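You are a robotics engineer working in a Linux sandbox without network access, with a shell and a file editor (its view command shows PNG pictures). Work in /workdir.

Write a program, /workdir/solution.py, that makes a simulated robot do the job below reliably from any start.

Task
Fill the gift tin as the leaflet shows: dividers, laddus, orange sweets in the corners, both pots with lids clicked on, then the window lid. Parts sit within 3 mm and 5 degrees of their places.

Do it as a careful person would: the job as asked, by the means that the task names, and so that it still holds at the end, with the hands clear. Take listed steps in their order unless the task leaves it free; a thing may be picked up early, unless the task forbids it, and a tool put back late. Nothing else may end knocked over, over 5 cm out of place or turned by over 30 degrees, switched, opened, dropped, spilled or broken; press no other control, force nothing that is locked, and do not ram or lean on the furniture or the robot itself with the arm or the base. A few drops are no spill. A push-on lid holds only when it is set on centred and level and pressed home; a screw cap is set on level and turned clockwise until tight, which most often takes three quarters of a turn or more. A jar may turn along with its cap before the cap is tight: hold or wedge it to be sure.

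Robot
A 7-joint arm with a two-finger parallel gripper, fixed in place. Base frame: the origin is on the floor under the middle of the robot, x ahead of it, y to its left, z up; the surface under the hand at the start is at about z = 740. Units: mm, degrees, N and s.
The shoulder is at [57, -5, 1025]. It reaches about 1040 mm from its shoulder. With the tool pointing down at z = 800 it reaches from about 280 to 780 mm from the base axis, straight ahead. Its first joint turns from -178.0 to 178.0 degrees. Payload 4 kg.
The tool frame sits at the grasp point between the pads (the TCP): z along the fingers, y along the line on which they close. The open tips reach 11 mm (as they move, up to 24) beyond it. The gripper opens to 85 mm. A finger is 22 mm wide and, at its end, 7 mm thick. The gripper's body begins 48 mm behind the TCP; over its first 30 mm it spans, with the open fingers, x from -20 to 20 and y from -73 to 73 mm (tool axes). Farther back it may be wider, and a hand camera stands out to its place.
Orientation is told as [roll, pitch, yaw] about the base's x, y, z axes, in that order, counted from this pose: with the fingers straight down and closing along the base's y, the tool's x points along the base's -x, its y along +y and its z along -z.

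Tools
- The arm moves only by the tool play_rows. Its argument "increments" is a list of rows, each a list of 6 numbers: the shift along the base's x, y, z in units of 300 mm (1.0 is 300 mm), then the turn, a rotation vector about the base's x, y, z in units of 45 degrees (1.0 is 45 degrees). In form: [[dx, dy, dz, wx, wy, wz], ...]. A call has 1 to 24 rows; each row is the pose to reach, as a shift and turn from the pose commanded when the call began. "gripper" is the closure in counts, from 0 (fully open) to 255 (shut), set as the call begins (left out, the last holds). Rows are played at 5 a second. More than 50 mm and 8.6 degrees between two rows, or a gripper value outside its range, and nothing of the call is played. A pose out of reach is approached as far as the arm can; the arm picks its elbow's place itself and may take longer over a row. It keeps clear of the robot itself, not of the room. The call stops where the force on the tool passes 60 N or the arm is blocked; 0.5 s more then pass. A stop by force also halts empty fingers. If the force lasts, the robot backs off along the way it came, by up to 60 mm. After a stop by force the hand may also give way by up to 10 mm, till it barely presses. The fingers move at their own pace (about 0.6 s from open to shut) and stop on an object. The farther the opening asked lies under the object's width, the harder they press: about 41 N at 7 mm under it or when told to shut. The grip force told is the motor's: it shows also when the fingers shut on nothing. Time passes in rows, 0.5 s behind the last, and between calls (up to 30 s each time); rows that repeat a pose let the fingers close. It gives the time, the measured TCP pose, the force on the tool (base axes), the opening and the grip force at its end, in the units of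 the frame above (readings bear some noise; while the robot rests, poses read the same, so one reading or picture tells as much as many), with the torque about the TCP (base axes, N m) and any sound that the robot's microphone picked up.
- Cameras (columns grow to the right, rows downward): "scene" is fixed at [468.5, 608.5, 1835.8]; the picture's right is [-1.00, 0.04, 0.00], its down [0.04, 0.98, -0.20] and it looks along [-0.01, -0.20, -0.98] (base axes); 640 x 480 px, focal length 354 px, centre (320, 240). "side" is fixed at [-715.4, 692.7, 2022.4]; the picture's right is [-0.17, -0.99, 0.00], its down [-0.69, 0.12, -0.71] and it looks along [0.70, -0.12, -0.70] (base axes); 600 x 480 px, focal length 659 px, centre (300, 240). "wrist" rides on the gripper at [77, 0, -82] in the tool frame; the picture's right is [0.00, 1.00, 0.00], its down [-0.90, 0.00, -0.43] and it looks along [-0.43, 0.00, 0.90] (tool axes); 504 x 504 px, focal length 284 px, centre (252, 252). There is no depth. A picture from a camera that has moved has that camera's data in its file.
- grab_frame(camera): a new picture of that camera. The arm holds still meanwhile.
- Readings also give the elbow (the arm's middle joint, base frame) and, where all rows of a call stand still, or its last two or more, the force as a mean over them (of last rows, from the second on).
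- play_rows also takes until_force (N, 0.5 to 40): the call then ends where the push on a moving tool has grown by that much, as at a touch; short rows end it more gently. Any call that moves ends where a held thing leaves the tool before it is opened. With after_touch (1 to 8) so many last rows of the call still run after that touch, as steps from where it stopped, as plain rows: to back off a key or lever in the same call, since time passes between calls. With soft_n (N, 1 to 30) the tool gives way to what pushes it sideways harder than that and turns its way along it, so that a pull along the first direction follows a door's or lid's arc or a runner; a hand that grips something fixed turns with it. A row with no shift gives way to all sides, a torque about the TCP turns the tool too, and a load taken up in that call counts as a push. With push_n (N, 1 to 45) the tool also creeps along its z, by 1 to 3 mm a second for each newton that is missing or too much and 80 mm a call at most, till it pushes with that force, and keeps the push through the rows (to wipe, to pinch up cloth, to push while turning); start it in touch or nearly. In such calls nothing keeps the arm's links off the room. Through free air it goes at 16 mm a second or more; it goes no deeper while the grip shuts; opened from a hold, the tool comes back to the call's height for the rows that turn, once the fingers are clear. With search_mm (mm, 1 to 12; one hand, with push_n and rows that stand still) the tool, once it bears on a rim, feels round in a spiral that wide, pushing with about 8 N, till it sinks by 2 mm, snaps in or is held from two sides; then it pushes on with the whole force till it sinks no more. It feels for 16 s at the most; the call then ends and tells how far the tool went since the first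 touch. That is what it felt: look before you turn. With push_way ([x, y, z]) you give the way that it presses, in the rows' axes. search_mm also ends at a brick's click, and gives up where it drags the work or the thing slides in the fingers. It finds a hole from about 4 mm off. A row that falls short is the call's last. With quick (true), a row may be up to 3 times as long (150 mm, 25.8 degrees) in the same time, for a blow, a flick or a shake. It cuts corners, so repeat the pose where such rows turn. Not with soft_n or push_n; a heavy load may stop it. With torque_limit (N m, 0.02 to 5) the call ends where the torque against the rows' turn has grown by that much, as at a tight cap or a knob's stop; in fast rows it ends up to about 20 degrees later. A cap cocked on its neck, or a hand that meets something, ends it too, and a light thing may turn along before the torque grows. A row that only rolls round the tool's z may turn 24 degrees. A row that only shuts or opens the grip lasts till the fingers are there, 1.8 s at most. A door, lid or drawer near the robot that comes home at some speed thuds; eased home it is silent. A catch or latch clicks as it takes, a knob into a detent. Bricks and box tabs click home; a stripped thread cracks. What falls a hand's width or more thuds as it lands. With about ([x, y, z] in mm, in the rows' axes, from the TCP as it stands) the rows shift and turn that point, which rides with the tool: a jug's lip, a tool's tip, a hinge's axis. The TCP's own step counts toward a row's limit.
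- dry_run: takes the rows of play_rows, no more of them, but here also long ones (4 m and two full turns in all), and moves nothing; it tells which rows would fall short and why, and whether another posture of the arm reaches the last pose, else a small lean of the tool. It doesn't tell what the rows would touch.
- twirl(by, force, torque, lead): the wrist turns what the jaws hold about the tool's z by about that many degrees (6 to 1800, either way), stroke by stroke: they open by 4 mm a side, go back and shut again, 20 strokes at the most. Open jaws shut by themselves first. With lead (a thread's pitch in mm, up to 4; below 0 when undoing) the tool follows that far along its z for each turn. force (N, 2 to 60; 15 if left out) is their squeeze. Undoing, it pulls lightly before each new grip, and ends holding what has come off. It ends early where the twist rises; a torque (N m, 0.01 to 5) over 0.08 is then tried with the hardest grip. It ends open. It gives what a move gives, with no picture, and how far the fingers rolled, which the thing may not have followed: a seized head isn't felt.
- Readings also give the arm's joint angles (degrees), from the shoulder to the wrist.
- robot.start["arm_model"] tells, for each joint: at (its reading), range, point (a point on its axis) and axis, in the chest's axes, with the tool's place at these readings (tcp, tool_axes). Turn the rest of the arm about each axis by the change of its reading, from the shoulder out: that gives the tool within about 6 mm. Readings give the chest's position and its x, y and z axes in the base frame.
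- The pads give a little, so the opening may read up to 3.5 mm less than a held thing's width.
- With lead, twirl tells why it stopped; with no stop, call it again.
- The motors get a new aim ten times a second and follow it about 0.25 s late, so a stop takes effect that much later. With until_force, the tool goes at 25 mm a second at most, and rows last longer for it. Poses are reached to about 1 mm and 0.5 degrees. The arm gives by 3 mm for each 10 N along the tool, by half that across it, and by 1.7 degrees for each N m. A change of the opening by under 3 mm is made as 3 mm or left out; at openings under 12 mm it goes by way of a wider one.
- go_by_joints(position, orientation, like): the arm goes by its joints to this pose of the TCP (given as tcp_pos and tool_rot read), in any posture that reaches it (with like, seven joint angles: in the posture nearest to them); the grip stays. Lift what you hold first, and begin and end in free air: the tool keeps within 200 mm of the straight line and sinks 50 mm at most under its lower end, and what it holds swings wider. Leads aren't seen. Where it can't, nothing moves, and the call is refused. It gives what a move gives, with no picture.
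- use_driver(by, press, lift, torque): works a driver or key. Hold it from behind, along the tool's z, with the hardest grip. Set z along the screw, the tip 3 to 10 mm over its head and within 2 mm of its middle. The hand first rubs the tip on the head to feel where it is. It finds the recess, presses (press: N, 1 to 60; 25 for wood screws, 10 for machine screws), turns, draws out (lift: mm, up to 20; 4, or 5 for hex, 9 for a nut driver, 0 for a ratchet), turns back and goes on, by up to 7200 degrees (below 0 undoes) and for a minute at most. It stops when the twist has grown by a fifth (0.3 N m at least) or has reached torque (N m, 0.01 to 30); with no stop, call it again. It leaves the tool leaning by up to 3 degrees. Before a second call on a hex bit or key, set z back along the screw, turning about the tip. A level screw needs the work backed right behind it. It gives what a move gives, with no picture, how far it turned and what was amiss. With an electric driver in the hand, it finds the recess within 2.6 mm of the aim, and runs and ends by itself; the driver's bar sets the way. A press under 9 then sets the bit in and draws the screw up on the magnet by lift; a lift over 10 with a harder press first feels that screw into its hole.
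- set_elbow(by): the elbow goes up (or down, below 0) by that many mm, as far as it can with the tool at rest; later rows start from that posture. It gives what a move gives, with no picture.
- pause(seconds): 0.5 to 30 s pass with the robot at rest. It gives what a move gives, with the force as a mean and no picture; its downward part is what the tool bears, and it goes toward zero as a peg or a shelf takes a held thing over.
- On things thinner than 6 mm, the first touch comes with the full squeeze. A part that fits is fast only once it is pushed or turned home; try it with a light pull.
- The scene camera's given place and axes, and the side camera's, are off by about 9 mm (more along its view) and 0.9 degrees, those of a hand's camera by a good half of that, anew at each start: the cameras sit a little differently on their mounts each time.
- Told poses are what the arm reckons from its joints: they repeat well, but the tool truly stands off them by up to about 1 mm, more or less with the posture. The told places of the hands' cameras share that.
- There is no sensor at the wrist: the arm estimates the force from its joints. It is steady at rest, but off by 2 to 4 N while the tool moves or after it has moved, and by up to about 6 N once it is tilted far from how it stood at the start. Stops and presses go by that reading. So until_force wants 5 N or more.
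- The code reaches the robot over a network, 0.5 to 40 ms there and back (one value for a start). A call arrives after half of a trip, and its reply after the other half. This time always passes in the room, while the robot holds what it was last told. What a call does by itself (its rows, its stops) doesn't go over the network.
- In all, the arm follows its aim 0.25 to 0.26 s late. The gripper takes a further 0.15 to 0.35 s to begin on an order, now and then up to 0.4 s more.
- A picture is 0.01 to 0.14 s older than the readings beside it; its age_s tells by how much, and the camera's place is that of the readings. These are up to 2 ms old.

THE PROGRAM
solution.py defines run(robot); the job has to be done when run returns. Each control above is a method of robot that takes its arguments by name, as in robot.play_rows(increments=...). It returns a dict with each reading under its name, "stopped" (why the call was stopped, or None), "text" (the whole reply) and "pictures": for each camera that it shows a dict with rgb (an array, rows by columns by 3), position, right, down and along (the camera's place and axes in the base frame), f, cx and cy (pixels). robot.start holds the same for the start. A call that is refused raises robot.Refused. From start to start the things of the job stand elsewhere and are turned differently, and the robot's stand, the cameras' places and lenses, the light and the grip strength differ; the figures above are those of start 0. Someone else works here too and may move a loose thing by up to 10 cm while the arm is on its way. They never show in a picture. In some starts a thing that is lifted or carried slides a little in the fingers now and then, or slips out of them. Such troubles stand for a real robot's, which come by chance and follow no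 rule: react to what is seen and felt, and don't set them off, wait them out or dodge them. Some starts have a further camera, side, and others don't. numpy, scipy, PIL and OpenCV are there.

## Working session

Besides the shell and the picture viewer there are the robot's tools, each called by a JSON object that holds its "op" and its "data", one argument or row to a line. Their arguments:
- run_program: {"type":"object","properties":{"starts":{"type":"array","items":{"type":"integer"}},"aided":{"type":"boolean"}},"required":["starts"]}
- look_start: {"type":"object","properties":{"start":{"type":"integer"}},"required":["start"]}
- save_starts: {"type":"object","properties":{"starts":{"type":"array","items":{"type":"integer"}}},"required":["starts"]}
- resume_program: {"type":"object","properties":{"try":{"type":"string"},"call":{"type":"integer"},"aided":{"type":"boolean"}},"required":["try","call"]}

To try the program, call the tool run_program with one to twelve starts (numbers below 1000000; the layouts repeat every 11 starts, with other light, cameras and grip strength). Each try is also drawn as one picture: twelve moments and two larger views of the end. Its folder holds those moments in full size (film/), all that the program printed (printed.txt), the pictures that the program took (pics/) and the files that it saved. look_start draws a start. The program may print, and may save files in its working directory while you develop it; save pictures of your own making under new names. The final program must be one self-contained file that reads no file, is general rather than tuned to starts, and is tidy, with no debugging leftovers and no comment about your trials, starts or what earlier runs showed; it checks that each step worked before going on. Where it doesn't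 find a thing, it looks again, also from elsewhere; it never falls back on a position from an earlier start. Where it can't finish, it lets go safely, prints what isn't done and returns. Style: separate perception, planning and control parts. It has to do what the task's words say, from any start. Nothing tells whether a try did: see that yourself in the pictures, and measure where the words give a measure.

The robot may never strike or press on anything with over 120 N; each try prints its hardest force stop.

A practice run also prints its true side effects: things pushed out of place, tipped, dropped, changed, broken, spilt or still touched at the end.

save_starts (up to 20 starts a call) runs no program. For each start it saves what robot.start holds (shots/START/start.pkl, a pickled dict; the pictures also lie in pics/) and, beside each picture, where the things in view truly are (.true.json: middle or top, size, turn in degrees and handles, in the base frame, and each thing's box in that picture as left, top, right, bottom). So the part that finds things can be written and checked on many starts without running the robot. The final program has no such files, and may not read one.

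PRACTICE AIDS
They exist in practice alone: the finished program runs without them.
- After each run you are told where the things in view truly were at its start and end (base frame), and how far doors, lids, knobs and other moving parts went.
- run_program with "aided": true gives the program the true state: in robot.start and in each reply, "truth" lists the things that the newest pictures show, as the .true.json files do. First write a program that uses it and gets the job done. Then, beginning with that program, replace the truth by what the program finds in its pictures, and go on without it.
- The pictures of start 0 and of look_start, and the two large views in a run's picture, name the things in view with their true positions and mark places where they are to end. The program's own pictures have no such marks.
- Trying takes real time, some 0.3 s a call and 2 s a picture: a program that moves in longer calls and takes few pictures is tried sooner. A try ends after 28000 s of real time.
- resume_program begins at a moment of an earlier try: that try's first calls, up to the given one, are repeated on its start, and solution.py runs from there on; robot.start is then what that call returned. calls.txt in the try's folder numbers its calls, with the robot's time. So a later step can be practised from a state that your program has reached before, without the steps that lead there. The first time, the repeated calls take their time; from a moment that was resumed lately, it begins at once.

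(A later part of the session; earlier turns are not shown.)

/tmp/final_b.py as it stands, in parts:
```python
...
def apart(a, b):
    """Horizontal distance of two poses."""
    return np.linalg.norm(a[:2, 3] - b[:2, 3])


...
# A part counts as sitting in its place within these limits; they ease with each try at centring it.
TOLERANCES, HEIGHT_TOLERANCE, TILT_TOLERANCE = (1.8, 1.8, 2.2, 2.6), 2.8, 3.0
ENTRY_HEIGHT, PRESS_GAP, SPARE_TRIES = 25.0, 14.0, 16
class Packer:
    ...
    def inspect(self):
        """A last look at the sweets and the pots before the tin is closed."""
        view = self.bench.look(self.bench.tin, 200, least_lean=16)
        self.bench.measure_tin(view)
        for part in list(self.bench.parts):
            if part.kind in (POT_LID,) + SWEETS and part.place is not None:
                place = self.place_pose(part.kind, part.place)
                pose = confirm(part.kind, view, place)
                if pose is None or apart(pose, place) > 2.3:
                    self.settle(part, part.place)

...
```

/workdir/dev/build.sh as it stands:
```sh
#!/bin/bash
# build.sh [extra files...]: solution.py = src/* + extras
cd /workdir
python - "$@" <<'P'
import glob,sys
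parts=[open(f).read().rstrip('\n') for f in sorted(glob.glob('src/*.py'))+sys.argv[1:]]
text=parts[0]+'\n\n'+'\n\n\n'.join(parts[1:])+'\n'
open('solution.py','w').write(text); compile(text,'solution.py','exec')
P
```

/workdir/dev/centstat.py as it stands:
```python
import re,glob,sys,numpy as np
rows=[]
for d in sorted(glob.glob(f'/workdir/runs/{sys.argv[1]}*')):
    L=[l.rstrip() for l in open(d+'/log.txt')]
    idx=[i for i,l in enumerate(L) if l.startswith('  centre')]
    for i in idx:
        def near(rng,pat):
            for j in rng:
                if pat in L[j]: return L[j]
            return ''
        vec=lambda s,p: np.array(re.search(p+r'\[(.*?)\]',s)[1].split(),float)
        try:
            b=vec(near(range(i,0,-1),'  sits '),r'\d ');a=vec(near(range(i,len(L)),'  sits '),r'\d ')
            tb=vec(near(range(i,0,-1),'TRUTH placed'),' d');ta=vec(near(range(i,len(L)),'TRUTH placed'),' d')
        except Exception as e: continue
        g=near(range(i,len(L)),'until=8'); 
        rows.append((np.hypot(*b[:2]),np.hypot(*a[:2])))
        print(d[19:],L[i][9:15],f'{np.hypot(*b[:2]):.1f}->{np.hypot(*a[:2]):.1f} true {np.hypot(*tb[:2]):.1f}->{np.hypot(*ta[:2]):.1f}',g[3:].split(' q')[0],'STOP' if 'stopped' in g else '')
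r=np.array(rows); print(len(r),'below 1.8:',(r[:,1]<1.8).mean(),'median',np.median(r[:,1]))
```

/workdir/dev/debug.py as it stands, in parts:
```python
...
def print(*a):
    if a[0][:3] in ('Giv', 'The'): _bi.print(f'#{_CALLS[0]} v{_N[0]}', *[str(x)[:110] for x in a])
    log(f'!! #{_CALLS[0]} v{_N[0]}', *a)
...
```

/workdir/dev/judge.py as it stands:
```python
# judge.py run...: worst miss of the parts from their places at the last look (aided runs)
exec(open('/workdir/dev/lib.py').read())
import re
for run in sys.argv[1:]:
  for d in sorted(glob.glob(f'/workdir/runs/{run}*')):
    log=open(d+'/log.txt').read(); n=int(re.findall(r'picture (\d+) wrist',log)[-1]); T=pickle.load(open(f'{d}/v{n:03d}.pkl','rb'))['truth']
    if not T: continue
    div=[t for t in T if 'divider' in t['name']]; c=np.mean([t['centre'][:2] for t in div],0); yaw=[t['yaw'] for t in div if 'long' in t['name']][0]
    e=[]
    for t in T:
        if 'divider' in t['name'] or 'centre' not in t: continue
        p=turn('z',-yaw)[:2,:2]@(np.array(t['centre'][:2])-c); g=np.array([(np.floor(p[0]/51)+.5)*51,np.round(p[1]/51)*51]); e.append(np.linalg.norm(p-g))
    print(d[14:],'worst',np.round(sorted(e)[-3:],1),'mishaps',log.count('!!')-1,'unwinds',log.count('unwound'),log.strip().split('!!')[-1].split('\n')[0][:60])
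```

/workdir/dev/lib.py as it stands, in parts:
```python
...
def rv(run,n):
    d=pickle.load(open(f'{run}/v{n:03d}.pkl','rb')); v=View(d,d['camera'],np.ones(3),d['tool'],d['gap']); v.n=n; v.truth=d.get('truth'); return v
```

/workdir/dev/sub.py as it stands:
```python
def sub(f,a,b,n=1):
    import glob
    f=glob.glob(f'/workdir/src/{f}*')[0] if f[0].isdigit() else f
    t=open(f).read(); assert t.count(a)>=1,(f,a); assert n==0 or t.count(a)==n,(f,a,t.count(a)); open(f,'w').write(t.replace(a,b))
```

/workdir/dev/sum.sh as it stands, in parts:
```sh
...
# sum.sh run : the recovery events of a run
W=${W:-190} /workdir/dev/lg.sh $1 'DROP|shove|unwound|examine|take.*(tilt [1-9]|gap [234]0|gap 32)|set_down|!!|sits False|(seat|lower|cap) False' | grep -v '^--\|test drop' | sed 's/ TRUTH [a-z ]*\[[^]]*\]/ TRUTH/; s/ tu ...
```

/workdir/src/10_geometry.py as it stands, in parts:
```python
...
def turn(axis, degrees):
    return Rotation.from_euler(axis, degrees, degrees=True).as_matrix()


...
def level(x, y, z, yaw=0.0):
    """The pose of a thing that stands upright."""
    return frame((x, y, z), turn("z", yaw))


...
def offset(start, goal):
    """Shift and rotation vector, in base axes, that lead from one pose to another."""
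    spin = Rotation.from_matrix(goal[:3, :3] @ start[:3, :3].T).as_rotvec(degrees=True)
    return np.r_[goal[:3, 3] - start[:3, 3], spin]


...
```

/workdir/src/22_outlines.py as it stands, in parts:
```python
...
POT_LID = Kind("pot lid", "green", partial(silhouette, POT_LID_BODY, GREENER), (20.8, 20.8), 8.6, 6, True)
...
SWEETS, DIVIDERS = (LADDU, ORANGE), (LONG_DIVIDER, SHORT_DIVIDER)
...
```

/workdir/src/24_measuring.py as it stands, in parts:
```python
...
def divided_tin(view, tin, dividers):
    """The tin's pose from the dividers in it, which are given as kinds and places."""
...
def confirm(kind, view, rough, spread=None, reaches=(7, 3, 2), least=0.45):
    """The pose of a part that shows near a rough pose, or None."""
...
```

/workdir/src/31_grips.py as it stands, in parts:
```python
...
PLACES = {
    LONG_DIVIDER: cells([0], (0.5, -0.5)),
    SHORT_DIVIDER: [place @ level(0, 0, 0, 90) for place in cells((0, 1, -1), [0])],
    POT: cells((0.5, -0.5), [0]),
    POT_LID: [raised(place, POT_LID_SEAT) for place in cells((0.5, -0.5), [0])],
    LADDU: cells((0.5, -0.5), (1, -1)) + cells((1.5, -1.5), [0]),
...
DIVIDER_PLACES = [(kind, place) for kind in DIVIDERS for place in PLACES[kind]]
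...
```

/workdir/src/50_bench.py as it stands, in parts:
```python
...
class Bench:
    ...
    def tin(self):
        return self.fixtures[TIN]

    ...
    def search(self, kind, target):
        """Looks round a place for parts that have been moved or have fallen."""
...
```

{"op": "run_program", "data": {
  "starts": [72,74,78,8090],
  "aided": true
}}

```text
start 72: the program ran to its end; ended at 1133 s after 626 calls; force stops 0; side effects: none; picture: runs/047_start72/film.png
truly, at the start (base frame, mm): long divider middle [630.0, -261.0, 762.0], turned 0.0 degrees; long divider middle [630.0, -288.0, 762.0], turned 0.0 degrees; short divider middle [630.0, -315.0, 762.0], turned 0.0 degrees; short divider middle [630.0, -342.0, 762.0], turned 0.0 degrees; short divider middle [630.0, -369.0, 762.0], turned 0.0 degrees; rava laddu middle [469.0, 310.0, 762.0], turned -86.0 degrees; rava laddu middle [474.0, 243.0, 762.0], turned -86.0 degrees; rava laddu middle [478.0, 176.0, 762.0], turned -86.0 degrees; rava laddu middle [483.0, 109.0, 762.0], turned -86.0 degrees; rava laddu middle [537.0, 315.0, 762.0], turned -86.0 degrees; rava laddu middle [541.0, 248.0, 762.0], turned -86.0 degrees; kesari sweet middle [546.0, 181.0, 762.0], turned -86.0 degrees; kesari sweet middle [551.0, 114.0, 762.0], turned -86.0 degrees; kesari sweet middle [605.0, 319.0, 762.0], turned -86.0 degrees; kesari sweet middle [609.0, 252.0, 762.0], turned -86.0 degrees; nut powder pot middle [614.0, 185.0, 760.0], turned -86.0 degrees
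truly, at the end (base frame, mm): long divider middle [662.0, -101.0, 760.0], turned 90.0 degrees; long divider middle [610.0, -101.0, 760.0], turned 90.0 degrees; short divider middle [636.0, -152.0, 760.0], turned 0.0 degrees; short divider middle [636.0, -50.0, 760.0], turned 0.0 degrees; short divider middle [636.0, -101.0, 760.0], turned 0.0 degrees; rava laddu middle [585.0, -127.0, 768.0], turned -90.0 degrees; rava laddu middle [687.0, -126.0, 768.0], turned -88.0 degrees; rava laddu middle [636.0, -24.0, 768.0], turned -86.0 degrees; rava laddu middle [637.0, -177.0, 768.0], turned -86.0 degrees; rava laddu middle [584.0, -75.0, 768.0], turned -90.0 degrees; rava laddu middle [686.0, -75.0, 768.0], turned -89.0 degrees; kesari sweet middle [586.0, -178.0, 768.0], turned -90.0 degrees; kesari sweet middle [687.0, -177.0, 768.0], turned -88.0 degrees; kesari sweet middle [585.0, -24.0, 768.0], turned -92.0 degrees; kesari sweet middle [686.0, -24.0, 768.0], turned -92.0 degrees; nut powder pot middle [635.0, -74.0, 766.0], turned -89.0 degrees
#625 v96 The tin is filled and closed.

start 74: the program ran to its end; ended at 1022 s after 562 calls; force stops 0; side effects: none; picture: runs/047_start74/film.png
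truly, at the start (base frame, mm): long divider middle [629.0, -301.0, 762.0], turned -4.0 degrees; long divider middle [627.0, -328.0, 762.0], turned -4.0 degrees; short divider middle [625.0, -355.0, 762.0], turned -4.0 degrees; short divider middle [623.0, -382.0, 762.0], turned -4.0 degrees; short divider middle [622.0, -409.0, 762.0], turned -4.0 degrees; rava laddu middle [505.0, 295.0, 762.0], turned -79.0 degrees; rava laddu middle [518.0, 229.0, 762.0], turned -79.0 degrees; rava laddu middle [530.0, 163.0, 762.0], turned -79.0 degrees; rava laddu middle [542.0, 97.0, 762.0], turned -79.0 degrees; rava laddu middle [572.0, 307.0, 762.0], turned -79.0 degrees; rava laddu middle [585.0, 241.0, 762.0], turned -79.0 degrees; kesari sweet middle [597.0, 175.0, 762.0], turned -79.0 degrees; kesari sweet middle [609.0, 109.0, 762.0], turned -79.0 degrees; kesari sweet middle [639.0, 319.0, 762.0], turned -79.0 degrees; kesari sweet middle [651.0, 254.0, 762.0], turned -79.0 degrees; nut powder pot middle [664.0, 188.0, 760.0], turned -79.0 degrees
truly, at the end (base frame, mm): long divider middle [712.0, -101.0, 760.0], turned 90.0 degrees; long divider middle [661.0, -101.0, 760.0], turned 90.0 degrees; short divider middle [686.0, -152.0, 760.0], turned 0.0 degrees; short divider middle [686.0, -50.0, 760.0], turned 0.0 degrees; short divider middle [686.0, -101.0, 760.0], turned 0.0 degrees; rava laddu middle [634.0, -127.0, 768.0], turned -89.0 degrees; rava laddu middle [737.0, -127.0, 768.0], turned -91.0 degrees; rava laddu middle [686.0, -26.0, 768.0], turned -87.0 degrees; rava laddu middle [686.0, -178.0, 768.0], turned -88.0 degrees; rava laddu middle [634.0, -76.0, 768.0], turned -88.0 degrees; rava laddu middle [737.0, -76.0, 768.0], turned -89.0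 degrees; kesari sweet middle [635.0, -178.0, 768.0], turned -90.0 degrees; kesari sweet middle [736.0, -177.0, 768.0], turned -92.0 degrees; kesari sweet middle [635.0, -25.0, 768.0], turned -89.0 degrees; kesari sweet middle [738.0, -25.0, 768.0], turned -90.0 degrees; nut powder pot middle [687.0, -76.0, 766.0], turned -88.0 degrees
#561 v85 The tin is filled and closed.

start 78: the program ran to its end; ended at 1310 s after 732 calls; force stops 0; side effects: none; picture: runs/047_start78/film.png
truly, at the start (base frame, mm): long divider middle [626.0, -321.0, 762.0], turned 5.0 degrees; long divider middle [628.0, -348.0, 762.0], turned 5.0 degrees; short divider middle [630.0, -375.0, 762.0], turned 5.0 degrees; short divider middle [632.0, -402.0, 762.0], turned 5.0 degrees; short divider middle [634.0, -429.0, 762.0], turned 5.0 degrees; rava laddu middle [614.0, 250.0, 762.0], turned -84.0 degrees; rava laddu middle [621.0, 184.0, 762.0], turned -84.0 degrees; rava laddu middle [629.0, 117.0, 762.0], turned -84.0 degrees; rava laddu middle [636.0, 51.0, 762.0], turned -84.0 degrees; rava laddu middle [681.0, 258.0, 762.0], turned -84.0 degrees; rava laddu middle [689.0, 191.0, 762.0], turned -84.0 degrees; kesari sweet middle [696.0, 125.0, 762.0], turned -84.0 degrees; kesari sweet middle [704.0, 58.0, 762.0], turned -84.0 degrees; kesari sweet middle [749.0, 265.0, 762.0], turned -84.0 degrees; kesari sweet middle [756.0, 199.0, 762.0], turned -84.0 degrees; nut powder pot middle [764.0, 132.0, 760.0], turned -84.0 degrees
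truly, at the end (base frame, mm): long divider middle [661.0, -152.0, 760.0], turned 90.0 degrees; long divider middle [610.0, -151.0, 760.0], turned -90.0 degrees; short divider middle [636.0, -203.0, 760.0], turned 0.0 degrees; short divider middle [636.0, -101.0, 760.0], turned 0.0 degrees; short divider middle [636.0, -152.0, 760.0], turned 0.0 degrees; rava laddu middle [585.0, -176.0, 768.0], turned -82.0 degrees; rava laddu middle [635.0, -228.0, 768.0], turned 91.0 degrees; rava laddu middle [687.0, -176.0, 768.0], turned -90.0 degrees; rava laddu middle [637.0, -74.0, 768.0], turned -86.0 degrees; rava laddu middle [585.0, -126.0, 768.0], turned -89.0 degrees; rava laddu middle [687.0, -125.0, 768.0], turned -91.0 degrees; kesari sweet middle [686.0, -76.0, 768.0], turned -89.0 degrees; kesari sweet middle [583.0, -227.0, 768.0], turned 23.0 degrees; kesari sweet middle [686.0, -228.0, 768.0], turned -96.0 degrees; kesari sweet middle [585.0, -74.0, 768.0], turned -90.0 degrees; nut powder pot middle [635.0, -124.0, 766.0], turned -89.0 degrees
#731 v119 The tin is filled and closed.

start 8090: the program ran to its end; ended at 1318 s after 706 calls; force stops 0; side effects: none; picture: runs/047_start8090/film.png
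truly, at the start (base frame, mm): long divider middle [621.0, 180.0, 762.0], turned 30.0 degrees; long divider middle [635.0, 156.0, 762.0], turned 30.0 degrees; short divider middle [648.0, 133.0, 762.0], turned 30.0 degrees; short divider middle [662.0, 109.0, 762.0], turned 30.0 degrees; short divider middle [675.0, 86.0, 762.0], turned 30.0 degrees; rava laddu middle [190.0, 540.0, 762.0], turned -37.0 degrees; rava laddu middle [244.0, 499.0, 762.0], turned -37.0 degrees; rava laddu middle [298.0, 459.0, 762.0], turned -37.0 degrees; rava laddu middle [351.0, 419.0, 762.0], turned -37.0 degrees; rava laddu middle [231.0, 594.0, 762.0], turned -37.0 degrees; rava laddu middle [285.0, 554.0, 762.0], turned -37.0 degrees; kesari sweet middle [338.0, 514.0, 762.0], turned -37.0 degrees; kesari sweet middle [392.0, 473.0, 762.0], turned -37.0 degrees; kesari sweet middle [272.0, 648.0, 762.0], turned -37.0 degrees; kesari sweet middle [326.0, 608.0, 762.0], turned -37.0 degrees; nut powder pot middle [379.0, 568.0, 760.0], turned -37.0 degrees
truly, at the end (base frame, mm): long divider middle [573.0, 361.0, 760.0], turned 135.0 degrees; long divider middle [608.0, 397.0, 760.0], turned -45.0 degrees; short divider middle [627.0, 343.0, 760.0], turned 45.0 degrees; short divider middle [555.0, 416.0, 760.0], turned 45.0 degrees; short divider middle [591.0, 379.0, 760.0], turned 45.0 degrees; rava laddu middle [572.0, 324.0, 768.0], turned -44.0 degrees; rava laddu middle [645.0, 397.0, 768.0], turned -50.0 degrees; rava laddu middle [537.0, 433.0, 768.0], turned -45.0 degrees; rava laddu middle [645.0, 325.0, 768.0], turned -43.0 degrees; rava laddu middle [536.0, 361.0, 768.0], turned -45.0 degrees; rava laddu middle [609.0, 433.0, 768.0], turned -46.0 degrees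; kesari sweet middle [609.0, 289.0, 768.0], turned -45.0 degrees; kesari sweet middle [681.0, 361.0, 768.0], turned -44.0 degrees; kesari sweet middle [501.0, 396.0, 768.0], turned -45.0 degrees; kesari sweet middle [573.0, 469.0, 768.0], turned -44.0 degrees; nut powder pot middle [575.0, 396.0, 766.0], turned -40.0 degrees
#705 v112 The tin is filled and closed.
```

```bash
cd /workdir; python dev/judge.py 047; for d in runs/047*; do echo $d; grep "^!!" $d/log.txt | cut -c1-100 | sed 's/; the commanded.*//' ; done; python dev/centstat.py 047 | cut -c1-130 | awk '{split($0,a,"->"); if (a[2]+0>=1.6 || /below/) print}'
```

```text
047_start72 worst [1.1 1.1 1.8] mishaps 1 unwinds 0  #625 v96 The tin is filled and closed.
047_start74 worst [1.3 1.3 1.5] mishaps 0 unwinds 0  #561 v85 The tin is filled and closed.
047_start78 worst [1.8 2.2 2.4] mishaps 5 unwinds 0  #731 v119 The tin is filled and closed.
047_start8090 worst [1.3 1.3 2.5] mishaps 6 unwinds 1  #705 v112 The tin is filled and closed.
runs/047_start72
!! #383 v58 Laddu: test fish.
!! #625 v96 The tin is filled and closed.
runs/047_start74
!! #561 v85 The tin is filled and closed.
runs/047_start78
!! #230 v35 Pot lid: stopped in row 5: the held thing left the tool
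!! #333 v51 Laddu: stopped in row 5: the held thing left the tool
!! #391 v62 Laddu: test fish.
!! #508 v81 Orange sweet: test fish.
!! #597 v95 Orange sweet: stopped in row 14: the held thing left the tool
!! #731 v119 The tin is filled and closed.
runs/047_start8090
!! #39 v11 Long divider: stopped in row 6: the held thing left the tool
!! #52 v15 Long divider: there is no room to take it.
!! #60 v16 Long divider: stopped in row 17: the held thing left the tool
!! #432 v68 Laddu: test fish.
!! #444 v69 Laddu: stopped in row 1: the held thing left the tool
!! #625 v99 Orange sweet: test fish.
!! #705 v112 The tin is filled and closed.
tart72 orange 4.6->2.2 true 4.3->1.5 #580 n=4 until=8 z=798.0 e[-0.3 -1.8 1.6 -0.5 0.1 -0.4] F[-4 -1 6] gap 34.5/28 g25 
tart74 laddu 3.7->1.6 true 3.8->1.3 #396 n=4 until=8 z=795.8 e[0.1 0.1 0.4 -0.3 0.0 0.0] F[-1 1 1] gap 36.5/28 g26 
tart78 orange 4.0->1.7 true 3.5->1.8 #584 n=3 until=8 z=795.7 e[-0.4 -0.1 -1.2 0.0 0.0 -0.1] F[-2 1 0] gap 36.3/28 g28 
tart78 orange 3.3->1.7 true 2.5->1.3 #669 n=3 until=8 z=797.7 e[0.5 0.3 1.3 0.0 -0.3 -0.1] F[-1 2 4] gap 33.1/28 g16 
tart8090 orange 4.5->2.1 true 4.7->2.3 #542 n=3 until=8 z=802.8 e[-0.3 2.5 4.5 0.3 -0.1 0.0] F[1 -3 2] gap 29.2/28 g3 STOP
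47 below 1.8: 0.9574468085106383 median 0.6403124237432849
```

```bash
cd /workdir; cat > dev/margin.py <<'E'
exec(open('/workdir/dev/lib.py').read())
import re
def true_misses(T):
    div=[t for t in T if 'divider' in t['name']]; c=np.mean([t['centre'][:2] for t in div],0); yaw=[t['yaw'] for t in div if 'long' in t['name']][0]; out={}
    for t in T:
        if 'divider' in t['name'] or 'centre' not in t: continue
        p=turn('z',-yaw)[:2,:2]@(np.array(t['centre'][:2])-c); g=np.array([(np.floor(p[0]/51)+.5)*51,np.round(p[1]/51)*51]); w=turn('z',yaw)[:2,:2]
        out[tuple(c+w@g)]=(t['name'],w@(p-g))
    return out
rows=[]
for run in sys.argv[1:]:
  for d in sorted(glob.glob(f'/workdir/runs/{run}*')):
    log=open(d+'/log.txt').read(); ins=re.findall(r'picture (\d+) wrist call#\d+ by fill_place inspect look',log)
    if not ins: continue
    n=int(ins[-1]); last=int(re.findall(r'picture (\d+) wrist',log)[-1]); v=rv(d,n); vl=rv(d,last); vb=rv(d,last-3)
    if not v.truth: continue
    r=re.search(rf'fit rim v{n} .* at \[(.*)\] (\S+)',log); tin=level(*map(float,r[1].split()),float(r[2])); tin2=divided_tin(v,tin,DIVIDER_PLACES); A,B=true_misses(v.truth),true_misses(vl.truth)
    for kind in (POT_LID,)+SWEETS:
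        for pl in PLACES[kind]:
            p=tin@pl; pose=confirm(kind,v,p)
            a=min(A,key=lambda k:np.linalg.norm(k-p[:2,3])); b=min(B,key=lambda k:np.linalg.norm(k-p[:2,3]))
            if pose is None or np.linalg.norm(a-p[:2,3])>9 or np.linalg.norm(b-p[:2,3])>9: continue
            m=offset(p,pose)[:2]; m2=offset(tin2@pl,pose)[:2]; rows.append((kind.name,*m,*m2,*A[a][1],*B[b][1]))
            if np.linalg.norm(B[b][1])>2.15: print(d[14:],kind.name,'measured',m,m2,'true',A[a][1],'end',B[b][1])
for k in ('pot lid','laddu','orange sweet'):
    R=np.array([r[1:] for r in rows if r[0]==k]); n=lambda x:np.linalg.norm(x,axis=1); q=lambda x:np.percentile(n(x),(50,90,100)).round(1)
    print(k,len(R),'err rim',q(R[:,0:2]-R[:,4:6]),'err div',q(R[:,2:4]-R[:,4:6]),'shift',q(R[:,6:8]-R[:,4:6]),'end',q(R[:,6:8]))
E
python dev/margin.py 030 031 037 046 047
```

```text
030_start44 orange sweet measured [-0.5  -1.51] [-0.76 -1.93] true [-0.24 -2.43] end [-0.04 -2.23]
031_start55 laddu measured [-1.26 -0.82] [-1.22 -0.78] true [-0.91 -0.17] end [-2.91 -1.97]
031_start55 laddu measured [0.04 0.37] [0.11 0.31] true [-0.09  0.77] end [-2.09 -1.03]
031_start55 laddu measured [-0.79  0.25] [-0.69  0.29] true [ 0.09 -0.29] end [-1.91 -1.09]
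031_start55 laddu measured [-0.08  0.22] [-0.08  0.17] true [-0.09  0.89] end [-2.09 -0.91]
031_start55 orange sweet measured [-0.45 -0.24] [-0.32 -0.23] true [ 0.03 -0.36] end [-2.97 -3.16]
031_start55 orange sweet measured [0.96 1.3 ] [0.99 1.21] true [0.84 1.83] end [-2.16 -0.97]
031_start58 laddu measured [-0.08  1.7 ] [-0.3  1.6] true [-0.2  1.5] end [-0.8  2.5]
046_start77 orange sweet measured [-1.84  0.38] [-2.26 -0.09] true [-1.83  0.16] end [-2.63  0.36]
046_start78 laddu measured [-1.88  0.34] [-2.08  0.23] true [-1.6  0.7] end [-2.6  0.5]
047_start78 pot lid measured [-0.74  1.75] [-1.02  2.26] true [-0.8  2.5] end [-0.8  2.3]
047_start78 orange sweet measured [-1.53  0.58] [-1.91  1.14] true [-1.8  1.5] end [-1.8  1.3]
047_start8090 pot lid measured [ 1.31 -0.96] [ 1.72 -1.25] true [ 2.03 -1.23] end [ 2.23 -1.23]
pot lid 32 err rim [0.6 0.8 1. ] err div [0.6 0.9 1.3] shift [0.2 0.6 3.3] end [0.9 1.7 2.5]
laddu 192 err rim [0.7 1.1 1.7] err div [0.6 1.  1.6] shift [0.2 1.  2.7] end [0.8 1.5 3.5]
orange sweet 127 err rim [0.6 1.2 1.5] err div [0.6 1.1 1.6] shift [0.2 1.  6.4] end [0.9 1.8 4.3]
```

```bash
cd /workdir; cat > /tmp/e4.py <<'E'
exec(open('/workdir/dev/sub.py').read())
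sub('60','(1.8, 1.8, 2.2, 2.6), 2.8, 3.0','(1.5, 1.8, 2.2, 2.6), 2.8, 3.0')
sub('60','apart(pose, place) > 2.3:','apart(pose, place) > TOLERANCES[1]:')
E
python /tmp/e4.py; dev/build.sh; cp solution.py /tmp/final_c.py; rm -rf /tmp/src_048; cp -r src /tmp/src_048
python - <<'E'
import ast,re,collections
t=open('/workdir/solution.py').read(); tree=ast.parse(t)
print('lines',t.count('\n'),'long',[i+1 for i,l in enumerate(t.split('\n')) if len(l)>120])
words=collections.Counter(re.findall(r'\w+',t)); names=set()
for n in ast.walk(tree):
    if isinstance(n,(ast.FunctionDef,ast.ClassDef)): names.add(n.name)
    if isinstance(n,ast.Name) and isinstance(n.ctx,ast.Store): names.add(n.id)
    if isinstance(n,ast.alias): names.add((n.asname or n.name).split('.')[0])
print('once',[n for n in names if words[n]==1]); print(re.findall(r'.*(?:open\(|truth|pickle|debug|trial).*',t))
E
diff /tmp/final_b.py solution.py; sed -n 1,16p solution.py
```

```text
lines 2326 long []
once []
[]
642,643c642,643
< def closed_tin(view, tin, dividers):
<     """The tin's pose from the dividers that show through the window, given as kinds and places."""
---
> def divided_tin(view, tin, dividers):
>     """The tin's pose from the dividers in it, which are given as kinds and places."""
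686a687,691
> def is_slotted(kind, view, place):
>     """Whether the top of a divider shows just where it runs when the divider is down in its slots."""
>     return confirm(kind, view, place, (FIXED, 0.7) + (FIXED,) * 4, (3, 2), 0.3) is not None
> 
> 
1167a1173
> DIVIDER_PLACES = [(kind, place) for kind in DIVIDERS for place in PLACES[kind]]
1274,1285c1280,1292
<     """The tool's pose and opening for shutting the fingers on a round part so that it slides to its place."""
<     handling, miss, best = HANDLING[kind], offset(place, thing)[:3], (np.inf, None, None)
<     for lean, heading in itertools.product(range(0, 40, 6), range(0, 360, 15)):
<         tool = grip_pose(kind, place, yaw_of(place) + heading, lean)
<         pushed, left = abs(miss @ tool[:3, 1]), abs(miss @ np.cross(UP, tool[:3, 1]))
<         gap = handling.width + 2 * pushed + 4
<         cost = left + 0.03 * lean + abs(reach.twist(tool)) / 400
<         if cost < best[0] and reach.allows(tool, raised(tool, HOVER)):
<             rise = rise_to_clear(tool, (gap, handling.width), around)
<             if rise < handling.higher + 6 and cost + 0.1 * rise < best[0]:
<                 best = cost + 0.1 * rise, raised(tool, rise), gap
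<     return best[1:]
---
>     """The tool's poses for taking a round part as deep as its cell allows and for leaving it in its place, or None."""
>     handling, miss, best = HANDLING[kind], offset(place, thing)[:3] * (1, 1, 0), (np.inf, None)
>     for lean, heading in itertools.product(range(0, 37, 6), range(0, 360, 15)):
>         end = grip_pose(kind, place, yaw_of(place) + heading, lean)
>         start = shifted(end, miss)
>         if reach.allows(start, raised(start, HOVER)):
>             rise = max(rise_to_clear(tool, (handling.release, handling.width), around) for tool in (start, end))
>             x, _, z = middle_of(kind, inverse(raised(end, rise)) @ place)
>             off_pads = np.hypot(max(abs(x) - 7, 0), max(z - tip_reach(handling.width), 0))
>             cost = off_pads + 0.01 * lean + abs(reach.twist(end)) / 400
>             if rise < handling.higher + 6 and cost < best[0]:
>                 best = cost, (raised(start, rise - 1.2), raised(end, rise + 1))
>     return best[1]
1414a1422,1428
> def way_out(tin, middle):
>     """The first shift for a part in a cell: up and away from the dividers, which it would drag along."""
>     ways = [(tin @ cell)[:2, 3] - middle[:2] for cell in cells((-1.5, -0.5, 0.5, 1.5), (-1, 0, 1))]
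>     way = min(ways, key=np.linalg.norm)
>     return np.r_[way * 3.5 / max(np.linalg.norm(way), 3.5), 2.5]
> 
> 
1889c1903
< TOLERANCES, HEIGHT_TOLERANCE, TILT_TOLERANCE = (1.8, 1.8, 2.2, 2.6), 2.8, 3.0
---
> TOLERANCES, HEIGHT_TOLERANCE, TILT_TOLERANCE = (1.5, 1.8, 2.2, 2.6), 2.8, 3.0
2055,2057c2069
<             self.part, self.grip = part, grip
<             self.pinch(kind, raised(grip.tool, drawing_rise(kind, grip, around)), HANDLING[kind].approach,
<                        grip.handling.approach)
---
>             self.draw_in(part, grip, around)
2058a2071,2073
>         fished_out = kind.is_round and lies_in(bench.tin, part.pose)
>         if fished_out:
>             self.arm.feel(shifted(self.arm.aim, way_out(bench.tin, middle_of(kind, part.pose))), 8)
2063a2079,2087
>         if fished_out:
>             self.inspect()
> 
>     def draw_in(self, part, grip, around):
>         """Shuts the fingers on a round part and opens them a little, which leaves it midway between them."""
>         self.part, self.grip = part, grip
>         self.straddle(raised(grip.tool, drawing_rise(part.kind, grip, around)), HANDLING[part.kind].approach)
>         self.arm.grip(grip.handling.squeeze)
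>         self.arm.grip(grip.handling.approach)
2220c2244
<         """Checks a part in its place, and pushes a round one to the middle of its cell if need be."""
---
>         """Checks a part in its place, and shifts a round one to the middle of its cell if need be."""
2230,2231c2254,2256
<         tool, gap = plan_centring(self.bench.reach, part.kind, part.pose, place, self.around(place, part))
<         if tool is None:
---
>         handling = HANDLING[part.kind]
>         poses = plan_centring(self.bench.reach, part.kind, part.pose, place, self.around(place, part))
>         if poses is None:
2233,2239c2258,2262
<         self.pinch(part.kind, tool, gap, HANDLING[part.kind].release)
< 
<     def pinch(self, kind, tool, first_gap, last_gap):
<         """Shuts the fingers on a round part and opens them again, which leaves it midway between them."""
<         self.straddle(tool, first_gap)
<         self.arm.grip(HANDLING[kind].squeeze)
<         self.arm.grip(last_gap)
---
>         start, end = poses
>         self.straddle(start, handling.release)
>         self.arm.grip(handling.squeeze)
>         self.arm.feel(end, 8)
>         self.arm.grip(handling.release)
2242,2246c2265,2275
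<         """A last look at the sweets and the pots before the tin is closed."""
<         view = self.bench.look(self.bench.tin, 200, least_lean=16)
<         self.bench.measure_tin(view)
<         for part in list(self.bench.parts):
<             if part.kind in (POT_LID,) + SWEETS and part.place is not None:
---
>         """Looks over what sits in the tin, before it is closed or after a part has been fished out of it."""
>         bench = self.bench
>         view = bench.look(bench.tin, 200, least_lean=16)
>         bench.measure_tin(view)
>         tin, placed = divided_tin(view, bench.tin, DIVIDER_PLACES), [p for p in bench.parts if p.place is not None]
>         for part in placed:
>             if part.kind in DIVIDERS and not is_slotted(part.kind, view, tin @ PLACES[part.kind][part.place]):
>                 bench.forget(part)
>                 raise Mishap(f"a {part.kind.name} has left its slots")
>         for part in placed:
>             if part.kind in (POT_LID,) + SWEETS:
2249c2278
<                 if pose is None or apart(pose, place) > 2.3:
---
>                 if pose is None or apart(pose, place) > TOLERANCES[1]:
2257c2286
<         tin = closed_tin(view, self.bench.tin, [(kind, place) for kind in DIVIDERS for place in PLACES[kind]])
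---
>         tin = divided_tin(view, self.bench.tin, DIVIDER_PLACES)
"""Fills the gift tin as its leaflet shows, with a 7-joint arm, a parallel gripper and cameras.

Lengths are in mm, angles in degrees and forces in N; poses are 4 x 4 matrices in the base frame.
"""

import itertools
import re
from contextlib import suppress
from dataclasses import dataclass, replace
from functools import cache, cached_property, partial

import cv2
import numpy as np
from scipy.optimize import least_squares
from scipy.spatial.transform import Rotation
```

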